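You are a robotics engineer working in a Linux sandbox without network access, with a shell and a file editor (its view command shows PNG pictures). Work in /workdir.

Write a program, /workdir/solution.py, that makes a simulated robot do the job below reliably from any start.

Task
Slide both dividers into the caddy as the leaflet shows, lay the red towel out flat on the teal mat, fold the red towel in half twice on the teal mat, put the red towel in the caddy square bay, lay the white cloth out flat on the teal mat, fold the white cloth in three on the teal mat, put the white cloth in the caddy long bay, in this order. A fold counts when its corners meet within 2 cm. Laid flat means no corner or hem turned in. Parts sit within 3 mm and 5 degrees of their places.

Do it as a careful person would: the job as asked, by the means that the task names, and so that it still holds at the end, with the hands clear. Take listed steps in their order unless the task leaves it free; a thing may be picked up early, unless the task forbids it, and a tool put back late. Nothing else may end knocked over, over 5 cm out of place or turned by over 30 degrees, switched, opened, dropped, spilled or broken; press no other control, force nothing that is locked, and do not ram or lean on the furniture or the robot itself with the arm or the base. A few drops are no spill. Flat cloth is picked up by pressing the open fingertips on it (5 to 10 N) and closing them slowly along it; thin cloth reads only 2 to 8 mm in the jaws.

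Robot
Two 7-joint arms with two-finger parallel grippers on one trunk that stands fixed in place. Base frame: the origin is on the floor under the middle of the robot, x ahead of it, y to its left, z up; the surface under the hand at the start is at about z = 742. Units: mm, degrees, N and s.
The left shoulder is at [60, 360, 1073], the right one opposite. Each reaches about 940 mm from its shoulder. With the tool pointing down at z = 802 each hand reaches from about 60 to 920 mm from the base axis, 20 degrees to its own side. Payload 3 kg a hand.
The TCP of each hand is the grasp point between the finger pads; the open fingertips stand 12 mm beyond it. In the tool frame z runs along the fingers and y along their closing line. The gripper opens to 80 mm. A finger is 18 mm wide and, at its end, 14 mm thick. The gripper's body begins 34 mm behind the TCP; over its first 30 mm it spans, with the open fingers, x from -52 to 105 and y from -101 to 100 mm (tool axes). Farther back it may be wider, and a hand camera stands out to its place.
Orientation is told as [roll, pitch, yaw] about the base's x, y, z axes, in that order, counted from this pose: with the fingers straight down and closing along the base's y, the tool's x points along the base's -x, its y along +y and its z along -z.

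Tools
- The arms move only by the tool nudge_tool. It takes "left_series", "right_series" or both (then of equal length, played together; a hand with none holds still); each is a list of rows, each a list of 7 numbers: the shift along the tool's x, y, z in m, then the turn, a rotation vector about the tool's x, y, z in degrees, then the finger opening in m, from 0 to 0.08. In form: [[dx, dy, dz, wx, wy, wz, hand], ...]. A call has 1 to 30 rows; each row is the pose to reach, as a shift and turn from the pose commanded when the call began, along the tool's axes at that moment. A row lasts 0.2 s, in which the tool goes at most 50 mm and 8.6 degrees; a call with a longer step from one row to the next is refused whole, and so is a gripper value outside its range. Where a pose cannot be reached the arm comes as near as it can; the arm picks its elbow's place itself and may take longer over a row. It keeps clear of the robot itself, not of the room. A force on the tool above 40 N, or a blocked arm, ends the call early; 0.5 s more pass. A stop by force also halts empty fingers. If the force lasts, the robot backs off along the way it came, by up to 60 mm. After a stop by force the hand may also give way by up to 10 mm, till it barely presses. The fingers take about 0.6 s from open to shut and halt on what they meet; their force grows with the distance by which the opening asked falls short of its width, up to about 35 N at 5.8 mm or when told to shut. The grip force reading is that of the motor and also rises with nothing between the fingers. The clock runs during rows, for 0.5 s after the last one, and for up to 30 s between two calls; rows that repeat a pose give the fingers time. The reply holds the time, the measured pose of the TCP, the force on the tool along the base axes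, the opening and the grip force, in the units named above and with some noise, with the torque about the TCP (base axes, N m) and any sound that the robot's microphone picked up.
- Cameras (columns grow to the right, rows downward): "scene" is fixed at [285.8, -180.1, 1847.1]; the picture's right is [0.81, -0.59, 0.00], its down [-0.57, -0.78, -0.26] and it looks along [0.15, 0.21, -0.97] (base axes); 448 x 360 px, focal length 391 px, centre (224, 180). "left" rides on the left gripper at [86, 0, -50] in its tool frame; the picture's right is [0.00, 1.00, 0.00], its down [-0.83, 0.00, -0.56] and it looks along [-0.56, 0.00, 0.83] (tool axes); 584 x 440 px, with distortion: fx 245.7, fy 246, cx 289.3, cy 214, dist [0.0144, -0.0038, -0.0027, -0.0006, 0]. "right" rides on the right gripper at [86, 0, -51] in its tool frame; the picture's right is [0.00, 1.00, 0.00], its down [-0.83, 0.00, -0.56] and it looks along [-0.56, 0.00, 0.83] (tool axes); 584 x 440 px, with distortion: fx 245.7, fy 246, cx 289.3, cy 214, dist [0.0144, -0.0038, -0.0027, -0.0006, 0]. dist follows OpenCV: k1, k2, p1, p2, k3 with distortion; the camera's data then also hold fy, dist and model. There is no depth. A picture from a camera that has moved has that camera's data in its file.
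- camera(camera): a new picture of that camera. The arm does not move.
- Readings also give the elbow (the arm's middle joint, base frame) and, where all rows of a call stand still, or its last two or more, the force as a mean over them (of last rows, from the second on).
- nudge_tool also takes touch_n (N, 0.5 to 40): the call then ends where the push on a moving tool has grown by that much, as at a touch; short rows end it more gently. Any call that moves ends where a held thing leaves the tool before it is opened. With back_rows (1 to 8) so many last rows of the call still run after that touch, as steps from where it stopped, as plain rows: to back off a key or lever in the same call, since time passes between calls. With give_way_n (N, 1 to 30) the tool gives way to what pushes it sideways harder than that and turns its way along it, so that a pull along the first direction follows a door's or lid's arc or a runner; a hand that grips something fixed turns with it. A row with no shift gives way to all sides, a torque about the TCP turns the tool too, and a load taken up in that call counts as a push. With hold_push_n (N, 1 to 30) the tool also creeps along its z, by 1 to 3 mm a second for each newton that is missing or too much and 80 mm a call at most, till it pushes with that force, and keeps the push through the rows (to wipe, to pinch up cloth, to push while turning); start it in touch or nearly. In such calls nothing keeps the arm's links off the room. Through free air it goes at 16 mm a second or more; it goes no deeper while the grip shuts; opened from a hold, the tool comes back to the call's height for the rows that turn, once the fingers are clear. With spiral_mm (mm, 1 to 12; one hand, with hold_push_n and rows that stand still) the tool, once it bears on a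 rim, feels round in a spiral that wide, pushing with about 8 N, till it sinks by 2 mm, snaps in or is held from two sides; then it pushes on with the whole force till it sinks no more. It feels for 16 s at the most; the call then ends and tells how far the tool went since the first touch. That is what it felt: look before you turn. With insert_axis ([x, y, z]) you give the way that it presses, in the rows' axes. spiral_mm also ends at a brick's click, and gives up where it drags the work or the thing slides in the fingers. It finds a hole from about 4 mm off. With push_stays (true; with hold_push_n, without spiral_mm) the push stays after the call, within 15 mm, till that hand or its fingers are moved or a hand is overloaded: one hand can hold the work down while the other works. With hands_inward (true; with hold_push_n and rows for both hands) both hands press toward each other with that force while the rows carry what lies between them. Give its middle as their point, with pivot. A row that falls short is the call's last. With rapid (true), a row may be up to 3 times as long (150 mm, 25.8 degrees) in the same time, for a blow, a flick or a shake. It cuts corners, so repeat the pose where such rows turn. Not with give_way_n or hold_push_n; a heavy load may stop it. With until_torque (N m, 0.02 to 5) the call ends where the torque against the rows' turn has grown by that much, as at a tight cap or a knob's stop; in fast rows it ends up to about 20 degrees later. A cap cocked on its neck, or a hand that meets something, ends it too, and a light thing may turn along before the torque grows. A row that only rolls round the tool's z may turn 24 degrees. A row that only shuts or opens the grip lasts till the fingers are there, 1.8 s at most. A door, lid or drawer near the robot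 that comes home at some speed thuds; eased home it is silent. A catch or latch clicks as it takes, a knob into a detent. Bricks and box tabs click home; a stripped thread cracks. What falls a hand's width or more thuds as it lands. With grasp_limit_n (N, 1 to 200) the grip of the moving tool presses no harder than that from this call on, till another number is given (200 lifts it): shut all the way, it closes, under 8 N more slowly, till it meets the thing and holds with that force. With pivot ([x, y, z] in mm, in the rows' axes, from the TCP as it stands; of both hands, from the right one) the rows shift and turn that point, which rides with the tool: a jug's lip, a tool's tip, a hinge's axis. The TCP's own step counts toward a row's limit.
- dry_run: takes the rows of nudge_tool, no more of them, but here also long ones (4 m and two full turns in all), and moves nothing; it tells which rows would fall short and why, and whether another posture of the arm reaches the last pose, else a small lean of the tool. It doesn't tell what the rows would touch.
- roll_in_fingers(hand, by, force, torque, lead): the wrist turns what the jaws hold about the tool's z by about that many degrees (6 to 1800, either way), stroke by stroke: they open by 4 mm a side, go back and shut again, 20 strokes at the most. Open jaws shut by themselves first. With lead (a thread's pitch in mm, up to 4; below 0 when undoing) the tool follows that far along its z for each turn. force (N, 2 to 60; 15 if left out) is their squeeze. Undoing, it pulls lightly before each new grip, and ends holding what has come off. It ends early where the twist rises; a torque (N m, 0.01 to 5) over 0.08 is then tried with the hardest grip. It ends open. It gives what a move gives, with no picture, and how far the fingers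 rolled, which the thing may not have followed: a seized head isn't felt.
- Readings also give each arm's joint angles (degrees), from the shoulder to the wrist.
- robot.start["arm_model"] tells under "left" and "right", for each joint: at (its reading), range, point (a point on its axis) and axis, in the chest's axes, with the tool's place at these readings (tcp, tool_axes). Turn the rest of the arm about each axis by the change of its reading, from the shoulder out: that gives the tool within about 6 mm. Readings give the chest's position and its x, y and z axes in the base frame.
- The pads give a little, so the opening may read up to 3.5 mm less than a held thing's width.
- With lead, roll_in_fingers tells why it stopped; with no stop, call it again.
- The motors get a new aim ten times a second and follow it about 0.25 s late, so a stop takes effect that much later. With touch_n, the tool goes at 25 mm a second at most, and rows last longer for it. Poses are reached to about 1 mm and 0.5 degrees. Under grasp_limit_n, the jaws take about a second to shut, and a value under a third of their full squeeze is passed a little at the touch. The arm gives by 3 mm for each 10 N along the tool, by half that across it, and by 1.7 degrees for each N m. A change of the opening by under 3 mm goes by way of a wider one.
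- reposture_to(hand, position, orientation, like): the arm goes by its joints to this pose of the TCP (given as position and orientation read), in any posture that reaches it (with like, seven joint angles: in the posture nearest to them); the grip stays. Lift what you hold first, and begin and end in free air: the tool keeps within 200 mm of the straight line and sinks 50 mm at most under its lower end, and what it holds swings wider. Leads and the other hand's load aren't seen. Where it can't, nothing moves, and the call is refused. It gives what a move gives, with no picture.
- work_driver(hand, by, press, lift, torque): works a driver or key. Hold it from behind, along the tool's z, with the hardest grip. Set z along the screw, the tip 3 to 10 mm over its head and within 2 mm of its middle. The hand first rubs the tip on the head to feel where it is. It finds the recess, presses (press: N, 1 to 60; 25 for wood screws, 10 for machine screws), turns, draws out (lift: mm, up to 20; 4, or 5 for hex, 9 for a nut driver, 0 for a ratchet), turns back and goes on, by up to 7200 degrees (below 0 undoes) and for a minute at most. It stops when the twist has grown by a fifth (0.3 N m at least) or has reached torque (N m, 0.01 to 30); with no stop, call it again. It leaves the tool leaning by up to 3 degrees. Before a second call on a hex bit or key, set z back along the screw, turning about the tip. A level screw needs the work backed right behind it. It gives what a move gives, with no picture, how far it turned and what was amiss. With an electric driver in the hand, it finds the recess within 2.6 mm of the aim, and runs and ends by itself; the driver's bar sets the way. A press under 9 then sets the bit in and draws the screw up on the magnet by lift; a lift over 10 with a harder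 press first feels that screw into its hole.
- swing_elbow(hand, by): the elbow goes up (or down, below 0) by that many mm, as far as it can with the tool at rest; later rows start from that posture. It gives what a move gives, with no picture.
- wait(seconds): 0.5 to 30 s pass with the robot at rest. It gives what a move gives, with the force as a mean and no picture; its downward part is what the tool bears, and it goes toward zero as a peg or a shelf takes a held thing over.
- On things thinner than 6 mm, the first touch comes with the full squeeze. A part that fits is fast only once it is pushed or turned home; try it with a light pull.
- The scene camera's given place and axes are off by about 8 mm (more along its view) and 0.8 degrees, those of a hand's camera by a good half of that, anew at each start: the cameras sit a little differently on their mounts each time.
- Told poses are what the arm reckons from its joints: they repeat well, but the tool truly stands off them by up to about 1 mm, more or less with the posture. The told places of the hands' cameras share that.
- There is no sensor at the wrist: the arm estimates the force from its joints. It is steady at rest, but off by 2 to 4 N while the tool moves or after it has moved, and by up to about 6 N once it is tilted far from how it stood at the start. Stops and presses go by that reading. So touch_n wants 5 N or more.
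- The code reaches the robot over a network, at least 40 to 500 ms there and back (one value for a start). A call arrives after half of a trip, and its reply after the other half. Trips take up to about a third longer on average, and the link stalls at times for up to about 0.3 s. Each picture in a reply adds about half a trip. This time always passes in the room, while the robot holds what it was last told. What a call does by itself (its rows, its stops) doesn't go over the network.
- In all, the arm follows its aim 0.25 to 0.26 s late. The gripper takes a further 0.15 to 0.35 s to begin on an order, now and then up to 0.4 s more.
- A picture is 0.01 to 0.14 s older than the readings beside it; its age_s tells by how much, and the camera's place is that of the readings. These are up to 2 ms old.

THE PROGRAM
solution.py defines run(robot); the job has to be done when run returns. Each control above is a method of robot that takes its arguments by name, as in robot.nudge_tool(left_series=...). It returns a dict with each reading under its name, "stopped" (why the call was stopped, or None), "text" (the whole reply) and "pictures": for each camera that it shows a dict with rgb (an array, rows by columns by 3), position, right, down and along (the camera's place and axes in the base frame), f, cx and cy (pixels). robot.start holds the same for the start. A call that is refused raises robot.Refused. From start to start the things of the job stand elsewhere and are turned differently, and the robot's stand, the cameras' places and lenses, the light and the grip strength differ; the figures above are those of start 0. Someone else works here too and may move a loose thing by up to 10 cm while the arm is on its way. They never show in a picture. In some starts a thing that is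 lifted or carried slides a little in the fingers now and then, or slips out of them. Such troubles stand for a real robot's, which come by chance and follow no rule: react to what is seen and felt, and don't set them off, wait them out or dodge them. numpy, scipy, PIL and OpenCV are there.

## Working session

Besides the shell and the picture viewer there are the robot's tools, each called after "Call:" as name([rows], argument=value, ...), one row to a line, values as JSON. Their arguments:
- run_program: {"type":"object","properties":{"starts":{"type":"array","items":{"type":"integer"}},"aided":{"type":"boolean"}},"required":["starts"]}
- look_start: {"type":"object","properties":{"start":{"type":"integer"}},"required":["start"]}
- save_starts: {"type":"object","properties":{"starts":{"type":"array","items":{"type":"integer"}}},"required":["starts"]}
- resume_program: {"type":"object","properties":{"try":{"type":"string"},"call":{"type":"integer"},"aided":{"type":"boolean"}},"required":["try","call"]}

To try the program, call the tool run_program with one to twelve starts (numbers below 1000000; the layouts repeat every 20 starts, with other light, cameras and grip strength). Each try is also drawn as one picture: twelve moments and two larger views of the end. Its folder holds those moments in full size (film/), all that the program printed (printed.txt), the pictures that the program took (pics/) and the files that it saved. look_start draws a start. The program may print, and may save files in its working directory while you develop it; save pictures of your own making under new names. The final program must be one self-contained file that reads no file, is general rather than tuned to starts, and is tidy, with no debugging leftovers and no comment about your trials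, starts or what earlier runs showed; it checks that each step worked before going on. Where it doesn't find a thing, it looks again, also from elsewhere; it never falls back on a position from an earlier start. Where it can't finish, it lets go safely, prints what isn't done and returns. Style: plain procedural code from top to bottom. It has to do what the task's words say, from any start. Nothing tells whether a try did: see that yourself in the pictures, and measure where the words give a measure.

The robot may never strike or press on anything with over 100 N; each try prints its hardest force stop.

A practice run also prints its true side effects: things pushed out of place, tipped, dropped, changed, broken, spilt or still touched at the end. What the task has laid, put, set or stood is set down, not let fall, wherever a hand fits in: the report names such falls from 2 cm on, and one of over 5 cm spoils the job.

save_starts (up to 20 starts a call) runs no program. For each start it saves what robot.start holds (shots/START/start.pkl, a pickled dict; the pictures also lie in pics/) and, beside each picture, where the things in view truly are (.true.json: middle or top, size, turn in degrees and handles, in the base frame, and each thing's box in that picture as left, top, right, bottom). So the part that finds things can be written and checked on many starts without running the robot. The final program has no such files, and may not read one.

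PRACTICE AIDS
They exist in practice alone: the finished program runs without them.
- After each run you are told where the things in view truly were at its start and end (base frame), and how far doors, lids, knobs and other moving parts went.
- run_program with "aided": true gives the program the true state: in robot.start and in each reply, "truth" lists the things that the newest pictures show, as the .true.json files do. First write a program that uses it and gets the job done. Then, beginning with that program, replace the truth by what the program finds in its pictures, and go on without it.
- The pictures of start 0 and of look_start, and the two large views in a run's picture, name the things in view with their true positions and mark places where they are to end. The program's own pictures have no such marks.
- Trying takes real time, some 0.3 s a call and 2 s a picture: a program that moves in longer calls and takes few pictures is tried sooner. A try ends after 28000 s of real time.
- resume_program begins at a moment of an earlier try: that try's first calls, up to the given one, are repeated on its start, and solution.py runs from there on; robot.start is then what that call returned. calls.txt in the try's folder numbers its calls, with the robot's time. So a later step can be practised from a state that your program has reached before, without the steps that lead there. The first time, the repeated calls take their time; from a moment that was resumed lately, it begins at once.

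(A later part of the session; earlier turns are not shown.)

```bash
cd /workdir/dev; cat p20_vision.py p30_survey.py
```

```text
# ---------------------------------------------------------------- seeing

def mounted(view, mount):
    """The view as seen from a camera that sits off its told place by mount (shift, then turn, in its own axes)."""
    place, frame = view["told"]
    return dict(view, place=place + frame @ mount[:3],
                frame=frame @ Rotation.from_rotvec(mount[3:6], degrees=True).as_matrix())


def view_of(picture, hand):
    frame = Rotation.from_matrix(np.column_stack([picture["right"], picture["down"], picture["along"]])).as_matrix()
    lens = np.array([[picture["f"], 0, picture["cx"]], [0, picture.get("fy", picture["f"]), picture["cy"]], [0, 0, 1.0]])
    view = mounted({"rgb": np.asarray(picture["rgb"], np.float32) * STATE["balance"][hand],
                    "told": (np.array(picture["position"], float), frame),
                    "lens": lens, "dist": np.array(picture.get("dist", np.zeros(5)), float),
                    "tcp": position(hand), "tool": axes(hand), "opening": opening(hand)}, STATE["mount"][hand])
    view["free"] = clear_of_hand(view)
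    return view


def look(hand):
    return view_of(STATE["robot"].camera(camera=hand)["pictures"][hand], hand)


def pixels_of(view, points):
    """Where the points show in the picture; points out of sight get a place outside it."""
    local = (np.asarray(points, float) - view["place"]) @ view["frame"]
    depth = np.maximum(local[..., 2], 1e-6)
    x, y = local[..., 0] / depth, local[..., 1] / depth
    excess = np.maximum(np.hypot(x, y) / 1.9, 1.0)
    x, y = x / excess, y / excess
    k1, k2, p1, p2, k3 = view["dist"]
    r2 = x * x + y * y
    swell = 1 + r2 * (k1 + r2 * (k2 + r2 * k3))
    u = view["lens"][0, 0] * (x * swell + 2 * p1 * x * y + p2 * (r2 + 2 * x * x)) + view["lens"][0, 2]
    v = view["lens"][1, 1] * (y * swell + 2 * p2 * x * y + p1 * (r2 + 2 * y * y)) + view["lens"][1, 2]
    return np.stack([u, v], axis=-1)


def rays_of(view, pixels):
    flat = cv2.undistortPoints(np.asarray(pixels, float).reshape(-1, 1, 2), view["lens"], view["dist"]).reshape(-1, 2)
    return np.column_stack([flat, np.ones(len(flat))]) @ view["frame"].T


def on_plane(view, pixels, point, normal=UP):
    """Where the pixels' rays meet the plane through the point."""
    rays = rays_of(view, pixels)
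    return view["place"] + rays * ((np.asarray(point) - view["place"]) @ normal / (rays @ normal))[:, None]


def sample(image, pixels, outside=0.0):
    pixels = np.asarray(pixels, np.float32)
    return cv2.remap(image, pixels[..., 0].copy(), pixels[..., 1].copy(), cv2.INTER_LINEAR,
                     borderMode=cv2.BORDER_CONSTANT, borderValue=(outside,) * 3)


def tints(rgb):
    """Redness and blueness against green, each between -1 and 1 and free of brightness."""
    red, green, blue = np.moveaxis(cv2.GaussianBlur(rgb, (0, 0), 0.8), -1, 0)
    return (red - green) / (red + green + 6), (blue - green) / (blue + green + 6)


def light(view, weights):
    """A mix of the colour channels in linear light, in which blurred edges keep their place."""
    return (128 * (view["rgb"] / 128) ** 2.1) @ np.float32(weights)


def colour_mask(rgb, colour):
    redness, blueness = tints(rgb)
    if colour == "teal":
        return (redness < -0.17) & (blueness > -0.2)
    if colour == "yellow":
        return (blueness < -0.6) & (redness < 0.4)
    if colour == "red":
        return (redness + 0.6 * blueness > 0.13) & (redness > 0.12) & (blueness > -0.45)
    neutral = (redness > -0.12) & (redness < 0.16) & (blueness > -0.15 + 0.2 * np.maximum(redness, 0))
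    return neutral & (rgb.sum(axis=-1) > 12)


def blobs(mask, least):
    """The connected parts of a mask that have at least so many pixels, largest first."""
    count, labels, stats, _ = cv2.connectedComponentsWithStats(mask.astype(np.uint8), connectivity=4)
    order = 1 + np.argsort(-stats[1:, cv2.CC_STAT_AREA])
    return [labels == k for k in order if stats[k, cv2.CC_STAT_AREA] >= least]


def clear_of_hand(view):
    """The part of a hand's picture that its own fingers and body leave free."""
    free = np.ones(view["rgb"].shape[:2], np.uint8)
    half = view["opening"] / 2
    for side in (-1, 1):
        for box in ([(x, y, z) for x in (-14, 14) for y in (half - 4, half + 19) for z in (-14, 16)],
                    [(x, y, z) for x in (-16, 17) for y in (half + 2, half + 33) for z in (-6, -36)]):
            corners = view["tcp"] + np.array(box) * [1, side, 1] @ view["tool"].T
            cv2.fillConvexPoly(free, cv2.convexHull(pixels_of(view, corners).astype(np.int32)), 0)
    body = view["tcp"] + np.array([[24, 0, -29]]) @ view["tool"].T
    free[max(int(pixels_of(view, body)[0, 1]), 0):] = 0
    return free


def plan(view, z, middle, half, grain=1.0):
    """A picture of the plane at height z from straight above: rows run along x, columns along y."""
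    ticks = np.arange(-half, half + grain / 2, grain)
    xs, ys = np.meshgrid(middle[0] + ticks, middle[1] + ticks, indexing="ij")
    pixels = pixels_of(view, np.stack([xs, ys, np.full_like(xs, z)], axis=-1))
    return {"rgb": sample(view["rgb"], pixels), "seen": sample(view["free"].astype(np.float32), pixels) > 0.99,
            "origin": np.asarray(middle[:2], float) - half, "grain": grain}


def outline(chart, mask):
    """The outer border of a mask in a plan, as points in the base frame, counter-clockwise."""
    borders, _ = cv2.findContours(mask.astype(np.uint8), cv2.RETR_EXTERNAL, cv2.CHAIN_APPROX_NONE)
    points = chart["origin"] + max(borders, key=len)[:, 0, ::-1] * chart["grain"]
    return points if cv2.contourArea(points.astype(np.float32), True) > 0 else points[::-1]


def box_round(points):
    """Middle, heading of the longer side, length and width of the least rectangle round the points."""
    middle, (length, width), angle = cv2.minAreaRect(np.asarray(points, np.float32))
    if length < width:
        length, width, angle = width, length, angle + 90
    return np.array(middle, float), wrapped(angle, 0, 180), length, width


def box_corners(middle, angle, length, width, z):
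    along = towards(angle)
    return np.array([at(middle + a * along * length / 2 + b * across(along) * width / 2, z)
                     for a, b in ((-1, -1), (1, -1), (1, 1), (-1, 1))])


def edge_pixels(view, signal, start, end, inward, search, least):
    """Where the signal rises most steeply towards the inside, near the picture of the line from start to end."""
    shares = np.linspace(0.06, 0.94, 40)[:, None]
    points = start + (end - start) * shares
    base = pixels_of(view, points)
    run = pixels_of(view, points + unit(end - start)) - base
    normal = np.column_stack([-run[:, 1], run[:, 0]]) / np.maximum(np.linalg.norm(run, axis=1), 1e-9)[:, None]
    normal *= np.sign(np.sum(normal * (pixels_of(view, points + inward) - base), axis=1))[:, None]
    offsets = np.arange(-search - 2, search + 2.01, 0.25)
    grid = base[:, None] + normal[:, None] * offsets[:, None]
    sideways = normal[:, None, ::-1] * [1, -1]
    profiles = np.mean([sample(signal, grid + k * sideways) for k in (-2, -1, 0, 1, 2)], axis=0)
    slopes = 4 * ndimage.gaussian_filter1d(profiles, 3.0, axis=1, order=1)
    peaks = 1 + np.argmax(slopes[:, 1:-1], axis=1)
    before, top, after = (slopes[np.arange(len(base)), peaks + k] for k in (-1, 0, 1))
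    found = offsets[peaks] + 0.125 * (after - before) / np.maximum(2 * top - before - after, 1e-6)
    free = sample(view["free"].astype(np.float32), grid).min(axis=1) > 0.99
    return (base + normal * found[:, None])[free & (np.abs(found) < search) & (top > least)]


def misses(view, pixels, start, end):
    """How many pixels each of these lies off the picture of the line from start to end."""
    if not len(pixels):
        return np.zeros(0)
    return rays_of(view, pixels) @ unit(np.cross(start - view["place"], end - view["place"])) * view["lens"][0, 0]


# ---------------------------------------------------------------- the bench, the mat and the caddy

def lift_clear(hands):
    """Raise low hands straight up, clear of everything on the bench."""
    clear = STATE["mat"]["z"] + 150
    low = {hand: (at(position(hand), clear),) for hand in hands if position(hand)[2] < clear - 10}
    if low:
        move(low)


def park(*hands):
    """Raise the hands and draw them back to their own sides."""
    lift_clear(hands)
    for hand in hands:
        place = np.array([410.0, 470.0 * SIDE[hand], STATE["mat"]["z"] + 270])
        if np.linalg.norm(position(hand) - place) < 10:
            continue
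        if not holding(hand):
            swing(hand, place, turned(-30 * SIDE[hand]))
        if np.linalg.norm(position(hand) - place) > 10:
            move({hand: (place, turned(-30 * SIDE[hand]))})


def let_go():
    """Set down on the mat whatever the hands hold, and draw them back."""
    for hand in HANDS:
        if holding(hand):
            if not holding(other(hand)):
                park(other(hand))
                over = at(STATE["mat"]["middle"], max(position(hand)[2], STATE["mat"]["z"] + 150))
                move({hand: [(at(position(hand), over[2]),), (over, turned())]})
            lowering = {each: (at(position(each), STATE["mat"]["z"] + TIP + 6),) for each in HANDS if holding(each)}
            move(lowering, step=5.0, touch_n=8)
            set_grip({each: 40.0 for each in lowering}, 2)
    park(*HANDS)


def look_down(hand, xy, height, yaw=0.0):
    """A picture from that high over a point of the bench."""
    place, pose = camera_pose(at(xy, STATE["mat"]["z"] + height), yaw)
    lift_clear([hand])
    if abs(elbow_offset(hand)) > 25:
        swing(hand, place, pose)
    go({hand: (place, pose, 80.0)}, rest=1)
    return look(hand)


def search(finder, what, hands=HANDS):
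    """Look over the bench, from one place after another, until the finder gives something."""
    for x, y, height in ((520, 290, 450), (500, 130, 480), (650, 400, 480), (400, 480, 420)):
        for hand in (hand for hand in hands if not holding(hand)):
            if abs(position(other(hand))[1]) < 380 and y < 250:
                park(other(hand))
            found = finder(look_down(hand, (x, y * SIDE[hand]), height))
            if found is not None:
                return found
    raise Trouble(f"the {what} was not found")


def spot_mat(view):
    chart = plan(view, STATE["mat"]["z"], view["place"], 600, 2.0)
    for part in blobs(colour_mask(chart["rgb"], "teal"), 10000)[:1]:
        middle, angle, length, width = box_round(outline(chart, part))
        if width > 0.75 * MAT_SIZE[1]:
            return {"middle": middle, "angle": angle, "length": length, "width": width, "z": STATE["mat"]["z"]}
    return None


def feel_mat(hand):
    """Find the mat's height by resting the shut fingertips on it."""
    mat = STATE["mat"]
    go({hand: [(at(mat["middle"], mat["z"] + 160), turned(), 0.0), (at(mat["middle"], mat["z"] + TIP + 18),)]}, rest=1)
    if not move({hand: (at(mat["middle"], mat["z"] - 10),)}, step=3.0, touch_n=6):
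        raise Trouble("the mat was not felt")
    play({hand: [(position(hand), axes(hand), 0.0)] * 6}, hold_push_n=6)
    show("felt", [hand])  #D
    mat["z"] = position(hand)[2] - TIP - 0.5
    go({hand: (position(hand) + 100 * UP, None, 80.0)})


def calibrate(hand):
    """Find how the hand's camera truly sits, and the mat's place, from views of the mat's edges."""
    mat = STATE["mat"]
    views = []
    for ahead, height, yaw, pitch in ((0, 350, -75 * SIDE[hand], 24), (0, 350, 75 * SIDE[hand], 24),
                                      (-140, 220, 0, -3), (35, 260, 0, 36)):
        go({hand: camera_pose(at(mat["middle"] + [ahead, 0], mat["z"] + height), yaw, pitch)}, rest=1)
        views.append(look(hand))
    guess = np.array([0, 0, 0, 0, 0, 0, *mat["middle"], mat["angle"], mat["length"], mat["width"], mat["z"]], float)
    for reach in (22, 6, 2.5):
        corners = box_corners(guess[6:8], *guess[8:])
        edges = [(view, k, edge_pixels(mounted(view, guess), light(view, (-1, 1, 0)), corners[k - 1], corners[k],
                                       unit(2 * corners.mean(axis=0) - corners[k - 1] - corners[k]), reach, 3))
                 for view in views for k in range(4)]

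        def errors(values):
            box = box_corners(values[6:8], *values[8:])
            return np.concatenate([misses(mounted(view, values), pixels, box[k - 1], box[k]) for view, k, pixels in edges]
                                  + [values[:3] / 20, values[3:6] / 2, [2 * (values[11] - mat["z"])]])

        guess = least_squares(errors, guess, loss="soft_l1", f_scale=0.3).x
    if np.sum(np.abs(errors(guess)) < 0.5) < 250:
        raise Trouble(f"the {hand} camera could not be set by the mat's edges")
    STATE["mount"][hand] = guess[:6]
    STATE["mat"] = {"middle": guess[6:8], "angle": guess[8], "length": guess[9], "width": guess[10], "z": mat["z"]}
    log("calibrated", hand, guess)  #D
    tint = np.median(views[0]["rgb"][colour_mask(views[0]["rgb"], "teal")], axis=0)
    STATE["balance"][hand] = np.float32(MAT_TINT * tint[1] / tint)


def mat_heading():
    return wrapped(STATE["mat"]["angle"], 0, 90)


def on_mat(ahead, left):
    """A point given from the mat's middle, along its sides."""
    return STATE["mat"]["middle"] + ahead * towards(mat_heading()) + left * across(towards(mat_heading()))


def rim_level():
    return STATE["mat"]["z"] - MAT_THICKNESS + CADDY_HEIGHT


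def spot_caddy(view):
    """The caddy's rough place: a grey square with coloured bench all round it."""
    grain = 4.0
    chart = plan(view, rim_level(), view["place"], 560, grain)
    grey = np.where(chart["seen"], 2.0 * colour_mask(chart["rgb"], "grey") - 1, 0).astype(np.float32)
    ticks = np.arange(-60, 61) * grain
    xs, ys = np.meshgrid(ticks, ticks, indexing="ij")
    best = (0.0, None)
    for angle in range(-45, 45, 3):
        c, s = towards(angle)
        inside = CADDY_SIZE / 2 - np.maximum(np.abs(c * xs + s * ys), np.abs(c * ys - s * xs))
        band, ring = (inside > 0) & (inside < 40), (inside < 0) & (inside > -14)
        score = cv2.filter2D(grey, -1, np.float32(band / band.sum() - ring / ring.sum()), borderType=cv2.BORDER_CONSTANT)
        if score.max() > best[0]:
            cell = np.array(np.unravel_index(np.argmax(score), score.shape))
            best = (score.max(), {"middle": chart["origin"] + cell * grain, "angle": float(angle)})
    return best[1] if best[0] > 1.1 else None


def fit_caddy(view, caddy):
    """The caddy's exact place, from the outline of its rounded rim; None if the picture does not bear it out."""
    signal = -np.abs(light(view, (1, -1, 0))) - np.abs(light(view, (0, 1, -1)))
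    yellow = ndimage.binary_dilation(colour_mask(view["rgb"], "yellow"), iterations=2)
    view = dict(view, free=view["free"] & ~yellow)
    guess = np.array([*caddy["middle"], caddy["angle"], 0.0])

    def sides(values):
        for k in range(4):
            outward = towards(values[2] + 90 * k)
            from_outside = (view["place"][:2] - values[:2]) @ outward > CADDY_SIZE / 2
            z = rim_level() + values[3] - (CADDY_HEIGHT - 2 if from_outside else 2)
            middle = values[:2] + outward * (CADDY_SIZE / 2 - 2)
            yield at(middle - 150 * across(outward), z), at(middle + 150 * across(outward), z), at(outward, 0)

    for reach in (12, 4, 2):
        edges = [edge_pixels(view, signal, start + 2 * outward, end + 2 * outward, -outward, reach, 2.5)
                 for start, end, outward in sides(guess)]

        def errors(values):
            parts = [[values[3] / 2], (values[:3] - guess[:3]) / 100]
            for pixels, (start, end, outward) in zip(edges, sides(values)):
                clear = unit(np.cross(end - start, start - view["place"]))
                clear *= 2 * np.sign(clear @ outward)
                parts.append(misses(view, pixels, start + clear, end + clear))
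            return parts

        guess = least_squares(lambda values: np.concatenate(errors(values)), guess, loss="cauchy", f_scale=0.5).x
    agreeing = [np.sum(np.abs(part) < 0.8) for part in errors(guess)[2:]]
    if sorted(agreeing)[1] < 6 or sum(agreeing) < 40:
        return None
    return {"middle": guess[:2], "angle": guess[2]}


def in_caddy(caddy, along, left):
    """A point given in the caddy's own axes: along the long divider, and towards the short one's side."""
    return caddy["middle"] + along * towards(caddy["angle"]) + left * across(towards(caddy["angle"]))


def ribs_show(view, caddy):
    """How plainly ribs show where the leaflet has the three slots, on walls that are otherwise smooth."""
    wall = CADDY_SIZE / 2 - 8
    shade = np.log(cv2.GaussianBlur(view["rgb"].mean(axis=2), (0, 0), 0.6) + 8)
    total = 0.0
    for slot, run in (((-wall, LONG_SLOT), (0, 1)), ((wall, LONG_SLOT), (0, 1)), ((SHORT_SLOT, wall), (1, 0))):
        grid = [[at(in_caddy(caddy, *(np.array(slot) + k * np.array(run))), rim_level() - depth) for k in range(-14, 15)]
                for depth in range(4, 28, 4)]
        total += np.abs(np.diff(sample(shade, pixels_of(view, grid)), axis=1)).mean()
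    return total


def find_caddy():
    """Find the caddy and which way round it stands."""
    for height in (360, 420):
        caddy = search(spot_caddy, "caddy", ("right", "left"))
        hand = nearer_hand(caddy["middle"])
        hand = other(hand) if holding(hand) else hand
        park(other(hand))
        view = look_down(hand, caddy["middle"], height)
        caddy = fit_caddy(view, spot_caddy(view) or caddy)
        if caddy is not None:
            ways = [dict(caddy, angle=wrapped(caddy["angle"] + turn)) for turn in (0, 90, 180, 270)]
            STATE["caddy"] = max(ways, key=lambda way: ribs_show(view, way))
            return
    raise Trouble("the caddy's rim was not made out")


def survey():
    """Find the mat, set both cameras by it, and find the caddy."""
    STATE["mat"] = search(spot_mat, "teal mat")
    for hand in ("right", "left"):
        park(other(hand))
        if hand == "right":
            feel_mat(hand)
        calibrate(hand)
    park("left")
    find_caddy()
```

```bash
cd /workdir/dev; cat p40_dividers.py
```

```text
# ---------------------------------------------------------------- the dividers
# A plate is a dict of its middle, its length and its frame: along it, through it, and up its height.

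def standing_plate(kind, xy, angle, top):
    return {"middle": at(xy, top - DIVIDER_HEIGHT / 2), "length": DIVIDER_LENGTH[kind],
            "frame": Rotation.from_euler("z", angle, degrees=True).as_matrix()}


def plate_point(plate, along=0.0, through=0.0, up=0.0):
    return plate["middle"] + plate["frame"] @ [along, through, up]


def shifted(plate, change):
    """The plate shifted along and turned about its own axes."""
    return dict(plate, middle=plate_point(plate, *change[:3]),
                frame=plate["frame"] @ Rotation.from_rotvec(change[3:], degrees=True).as_matrix())


def seated_plate(kind):
    """Where the leaflet has this divider."""
    caddy = STATE["caddy"]
    top = rim_level() - CADDY_HEIGHT + CADDY_WALL + DIVIDER_HEIGHT
    if kind == "long":
        return standing_plate(kind, in_caddy(caddy, 0, LONG_SLOT), caddy["angle"], top)
    left = (LONG_SLOT + DIVIDER_THICKNESS / 2 + CADDY_SIZE / 2 - CADDY_WALL) / 2
    return standing_plate(kind, in_caddy(caddy, SHORT_SLOT, left), caddy["angle"] - 90, top)


def fit_plate(view, plate, free, reaches=(9, 3, 2), lowest=-math.inf):
    """Fit the plate to its yellow outline above the lowest level, changing only the free ones of its six freedoms.

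    Returns the plate and how many points of the outline agree with it.
    """
    half = np.array([plate["length"], DIVIDER_THICKNESS, DIVIDER_HEIGHT]) / 2
    signal = light(view, (0, 0.2, -1))
    near_yellow = ndimage.binary_dilation(colour_mask(view["rgb"], "yellow"), iterations=2).astype(np.float32)
    for reach in reaches:
        eye = (view["place"] - plate["middle"]) @ plate["frame"]
        edges = []
        for (a, b, run), sign_a, sign_b in itertools.product(((0, 1, 2), (1, 2, 0), (2, 0, 1)), (-1, 1), (-1, 1)):
            if (sign_a * eye[a] > half[a]) == (sign_b * eye[b] > half[b]):
                continue
            ends = np.zeros((2, 3))
            ends[:, a], ends[:, b], ends[:, run] = sign_a * half[a], sign_b * half[b], (-half[run], half[run])
            start, end = (plate_point(plate, *point) for point in ends)
            if min(start[2], end[2]) < lowest:
                ends[:, 2] = np.maximum(ends[:, 2], lowest - plate["middle"][2])
                start, end = (plate_point(plate, *point) for point in ends)
                if run != 2:
                    continue
            if run != 1:
                pixels = edge_pixels(view, signal, start, end, unit(plate["middle"] - (start + end) / 2), reach, 1.0)
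                if len(pixels):
                    edges.append((ends, pixels[sample(near_yellow, pixels[None])[0] > 0.5]))

        def moved(values):
            change = np.zeros(6)
            change[list(free)] = values
            return shifted(plate, change)

        def errors(values):
            trial = moved(values)
            return np.concatenate([values / 30] + [misses(view, pixels, plate_point(trial, *ends[0]), plate_point(trial, *ends[1]))
                                                   for ends, pixels in edges])

        best = least_squares(errors, np.zeros(len(free)), loss="cauchy", f_scale=max(0.6, reach / 6)).x
        agreeing = int(np.sum(np.abs(errors(best)[len(free):]) < 1.0))
        plate = moved(best)
    return plate, agreeing


def spot_divider(view, kind):
    """The rough place of the divider's upper edge, taking it to be standing, and the breadth it shows."""
    top = seated_plate(kind)["middle"][2] + DIVIDER_HEIGHT / 2
    for part in blobs(ndimage.binary_closing(colour_mask(view["rgb"], "yellow") & (view["free"] > 0)), 120):
        points = on_plane(view, np.argwhere(part)[:, ::-1], top * UP)[:, :2]
        middle, angle, length, width = box_round(points)
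        if 0.8 < length / DIVIDER_LENGTH[kind] < 1.1 and width < 80:
            sideways = across(towards(angle))
            middle = middle + sideways * np.sign((middle - view["place"][:2]) @ sideways) * max(width / 2 - 2, 0)
            return standing_plate(kind, middle, angle, top), width
    return None


def find_divider(kind):
    """Find the divider; the long one's frame is turned so that its ribs lie as they must in the caddy."""
    plate, _ = search(lambda view: spot_divider(view, kind), kind + " divider")
    hand = nearer_hand(plate["middle"])
    park(other(hand))
    sideways = plate["frame"][:2, 1] * np.sign((np.array([400.0, 200.0 * SIDE[hand]]) - plate["middle"][:2]) @ plate["frame"][:2, 1])
    for aside, height in ((150, 380), (-150, 400)):
        view = look_down(hand, plate["middle"][:2] + aside * sideways, height)
        plate, width = spot_divider(view, kind) or (plate, None)
        if width is None:
            continue
        if width > 40:
            raise Trouble("the divider lies flat")
        plate, agreeing = fit_plate(view, plate, (0, 1, 5), (6, 3, 2))
        log("found", plate["middle"], heading(plate["frame"][:, 0]), width, agreeing)  #D
        if agreeing < 45:
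            continue
        if kind == "long":
            view = look_down(hand, plate["middle"][:2], 300)
            blueness = tints(view["rgb"])[1]
            ways = [shifted(plate, [0, 0, 0, 0, 0, turn]) for turn in (0, 180)]
            ribs = [sample(blueness, pixels_of(view, [[plate_point(way, SHORT_SLOT + along, through, 6)
                                                       for along in (-5, -4, 4, 5) for through in (5, 6, 7)]])).mean()
                    for way in ways]
            log("ribs", np.array(ribs) * 10)  #D
            plate = ways[int(np.argmin(ribs))]
        return plate
    raise Trouble(f"the {kind} divider was not made out")


def in_hand(hand, plate):
    return dict(plate, middle=(plate["middle"] - position(hand)) @ axes(hand), frame=axes(hand).T @ plate["frame"])


def out_of_hand(hand, held):
    return dict(held, middle=position(hand) + axes(hand) @ held["middle"], frame=axes(hand) @ held["frame"])


def hand_for(held, plate, raised=0.0):
    """The waypoint that puts the held plate in the given one's place, or so much above it."""
    pose = plate["frame"] @ held["frame"].T
    return plate["middle"] + raised * UP - pose @ held["middle"], pose


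def check_holding(hand, what):
    if not holding(hand):
        raise Trouble(f"the {what} is not in the fingers")


def take_divider(hand, plate, goal):
    """Grip the standing plate by its upper edge, at a spot that the hand can also bring to the goal, and lift it."""
    options = []
    for along, turn in itertools.product(np.arange(-plate["length"] / 2 + 42, plate["length"] / 2 - 41, 7.0), (0, 180)):
        if plate["length"] > 200 and abs(along - SHORT_SLOT) < 24:
            continue
        yaws = [wrapped(heading(each["frame"][:, 0]) + turn, -70 * SIDE[hand]) for each in (plate, goal)]
        stretch = max(stretch_to(hand, plate_point(each, along)) for each in (plate, goal))
        options.append((abs(along) + 10 * max(stretch - REACH + 8, 0) + sum(abs(yaw + 40 * SIDE[hand]) for yaw in yaws),
                        along, yaws[0]))
    _, along, yaw = min(options)
    spot = plate_point(plate, along, 0, DIVIDER_HEIGHT / 2 - 11)
    go({hand: (spot + 70 * UP, turned(yaw), 24.0)})
    if move({hand: (spot,)}, step=14.0, rest=1):
        raise Trouble("the fingers met something over the divider")
    set_grip({hand: 0.0}, 2)
    check_holding(hand, "divider")
    held = in_hand(hand, plate)
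    held["middle"][1] = 0.0
    held["frame"] = np.round(held["frame"])
    go({hand: (spot + 70 * UP,)}, step=15.0)
    return held


def look_along(hand, held):
    """Measure the caddy with the holding hand's camera, first setting that by the plate, which runs midway between the fingers."""
    view = look(hand)
    half = np.array([[0.0, DIVIDER_THICKNESS / 2, 0.0], [0.0, -DIVIDER_THICKNESS / 2, 0.0]]) @ axes(hand).T
    plate = out_of_hand(hand, held)
    middle = (position(hand) - plate["middle"]) @ plate["frame"][:, 0]
    run = np.sign(axes(hand)[:, 0] @ plate["frame"][:, 0])
    start, end = (plate_point(plate, middle + run * reach, 0, DIVIDER_HEIGHT / 2) for reach in (30, 70))
    flanks = [edge_pixels(view, light(view, (0, 0.2, -1)), start + side, end + side, -unit(side), 12, 1.0) for side in half]
    if min(len(flank) for flank in flanks) >= 15:
        offset = np.mean([np.median((on_plane(view, flank, start, plate["frame"][:, 2]) - start) @ axes(hand)[:, 1]) for flank in flanks])
        log("through", offset * 10, [len(flank) for flank in flanks])  #D
        if abs(offset) < 3:
            STATE["mount"][hand] = STATE["mount"][hand] + offset * np.array([-1.15, 0, 0, 0, 0.22, 0])
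            view = mounted(view, STATE["mount"][hand])
    caddy = fit_caddy(view, STATE["caddy"])
    log("along", caddy and (caddy["middle"].round(2).tolist(), round(caddy["angle"], 2)))  #D
    if caddy is None:
        raise Trouble("the caddy is not where it was")
    STATE["caddy"] = caddy


def look_from_side(hand, held):
    """Measure with the other hand's camera, against the caddy, how far along, how high and how level the plate is held."""
    plate = out_of_hand(hand, held)
    sideways = plate["frame"][:, 1] * -SIDE[hand] * np.sign(plate["frame"][1, 1])
    go({other(hand): (*camera_pose(plate["middle"] + 320 * sideways + 200 * UP, heading(-sideways), -24.0), 80.0)}, rest=1)
    view = look(other(hand))
    yellow = ndimage.binary_opening(colour_mask(view["rgb"], "yellow"))
    points = (on_plane(view, np.argwhere(yellow)[:, ::-1], plate["middle"], sideways) - plate["middle"]) @ plate["frame"]
    points = points[(np.abs(points[:, 0]) < plate["length"] / 2 + 30) & (np.abs(points[:, 2]) < 48 + 0.2 * np.abs(points[:, 0]))]
    if len(points) < 400:
        raise Trouble("the divider was not seen in the fingers")
    middle, angle, _, _ = box_round(points[:, [0, 2]])
    plate, agreeing = fit_plate(view, shifted(plate, [middle[0], 0, middle[1], 0, -angle, 0]), (0, 1, 2, 4), (7, 3, 2))
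    caddy = fit_caddy(view, STATE["caddy"])
    if agreeing < 45 or caddy is None:
        raise Trouble("the divider was not made out over the caddy")
    along = towards(caddy["angle"])
    error = (caddy["middle"] - STATE["caddy"]["middle"]) @ along
    new = in_hand(hand, dict(plate, middle=plate["middle"] - at(error * along, 0)))
    new["middle"][1] = 0.0
    log("side", agreeing, "caddy err", error, "d", new["middle"] - held["middle"], Rotation.from_matrix(new["frame"] @ held["frame"].T).as_rotvec(degrees=True), "now", out_of_hand(hand, new)["middle"])  #D
    return new


def plate_width(view):
    """How broad the held plate shows to its own hand's camera, which changes at once if it shifts in the fingers."""
    return colour_mask(view["rgb"], "yellow")[60:160, 200:380].sum() / 100


def aim_divider(hand, kind, held):
    """Bring the held divider over the caddy, measure both, and bring it over its slots."""
    clear = CADDY_HEIGHT + 38
    caddy = STATE["caddy"]
    left = LONG_SLOT if kind == "long" else 62.0
    lengthwise = standing_plate(kind, in_caddy(caddy, 0, left), caddy["angle"], rim_level() + 14)
    if abs(wrapped(heading(hand_for(held, lengthwise)[1][:, 0]), 180) - 180) > 100 and kind == "short":
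        lengthwise = shifted(lengthwise, [0, 0, 0, 0, 0, 180])
    hover, pose = hand_for(held, lengthwise, clear)
    go({hand: [(at(position(hand), hover[2]),), (hover, pose)]}, step=30.0, rest=1)
    check_holding(hand, "divider")
    look_along(hand, held)
    held = look_from_side(hand, held)
    tshow(kind + " divider")  #D
    if kind == "short":
        park(other(hand))
    hover, pose = hand_for(held, seated_plate(kind), clear)
    go({hand: (hover, pose)}, step=30.0, rest=1)
    check_holding(hand, "divider")
    if kind == "short":
        look_along(hand, held)
    return held


def slide_in(hand, kind, held):
    """Lower the held divider into its slots, aiming afresh whenever it catches."""
    depth = CADDY_HEIGHT - CADDY_WALL
    for along, through, turn in ((0, 0, 0), (0, 0, 0), (0.7, 0, 0.2), (-0.7, 0, -0.2), (0, 0.8, 0), (0, -0.8, 0),
                                 (0.7, 0.6, -0.2), (-0.7, -0.6, 0.2)):
        try:
            held = aim_divider(hand, kind, held)
        except Trouble as trouble:
            print(f"{kind} divider: {trouble}")
            log("TROUBLE aim", trouble); show()  #D
            check_holding(hand, "divider")
            find_caddy()
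            continue
        goal = shifted(seated_plate(kind), [along, through, 0, 0, 0, turn])
        if kind == "short":
            go({hand: [hand_for(held, shifted(goal, [-2.5, 0, 0, 0, 0, 0]), raised) for raised in (depth + 24, depth + 8)]},
               step=15.0)
        else:
            go({hand: hand_for(held, goal, depth + 14)}, step=15.0)
        settle(hand, *hand_for(held, goal, depth + 4))
        show("settled", [hand]); log("want", hand_for(held, goal, depth + 4)[0])  #D
        before = plate_width(look(hand))
        tshow(kind + " divider")  #D
        why = move({hand: hand_for(held, goal, depth - 12)}, step=3.0, touch_n=9)
        after = plate_width(look(hand))
        show("entered", [hand]); log("width", before, after); tshow(kind + " divider")  #D
        if why or abs(after - before) > 0.07 * before:
            continue
        move({hand: hand_for(held, goal, -4.0)}, step=5.0, touch_n=9)
        show("bottom", [hand]); tshow(kind + " divider")  #D
        if out_of_hand(hand, held)["middle"][2] - goal["middle"][2] < 6:
            return
    raise Trouble(f"the {kind} divider does not go into its slots")


def is_seated(hand, kind):
    """Whether the divider's upper edge runs where it should, seen slantwise."""
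    goal = seated_plate(kind)
    sideways = goal["frame"][:2, 1] * np.sign((SHOULDER[hand] - goal["middle"][:2]) @ goal["frame"][:2, 1])
    spot = at(goal["middle"][:2] + 190 * sideways, goal["middle"][2] + 260)
    go({hand: [(at(position(hand), max(position(hand)[2], spot[2] - 150)),), (*camera_pose(spot, heading(-sideways), 5.0), 80.0)]}, rest=1)
    view = look(hand)
    plate, agreeing = fit_plate(view, goal, (0, 2, 4), (6, 3, 2), rim_level() + 2)
    rises = [plate_point(plate, end)[2] - goal["middle"][2] for end in (-goal["length"] / 2, goal["length"] / 2)]
    log("seated?", agreeing, np.array(rises), (plate["middle"] - goal["middle"]) @ goal["frame"])  #D
    return agreeing >= 25 and max(np.abs(rises)) < 2.5


def fit_divider(kind):
    for _ in range(4):
        try:
            plate = find_divider(kind)
            hand = nearer_hand(plate["middle"])
            held = take_divider(hand, plate, seated_plate(kind))
            slide_in(hand, kind, held)
            set_grip({hand: 20.0})
            go({hand: (position(hand) + 60 * UP,)})
            park(other(hand))
            if is_seated(hand, kind):
                return
        except Trouble as trouble:
            print(f"{kind} divider: {trouble}")
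            log("TROUBLE", trouble); show(); shot("scene", f"trouble{int(STATE['reading']['time'])}"); tshow(kind + " divider"); tshow("caddy")  #D
            let_go()
    raise Trouble(f"the {kind} divider is not in its place")
```

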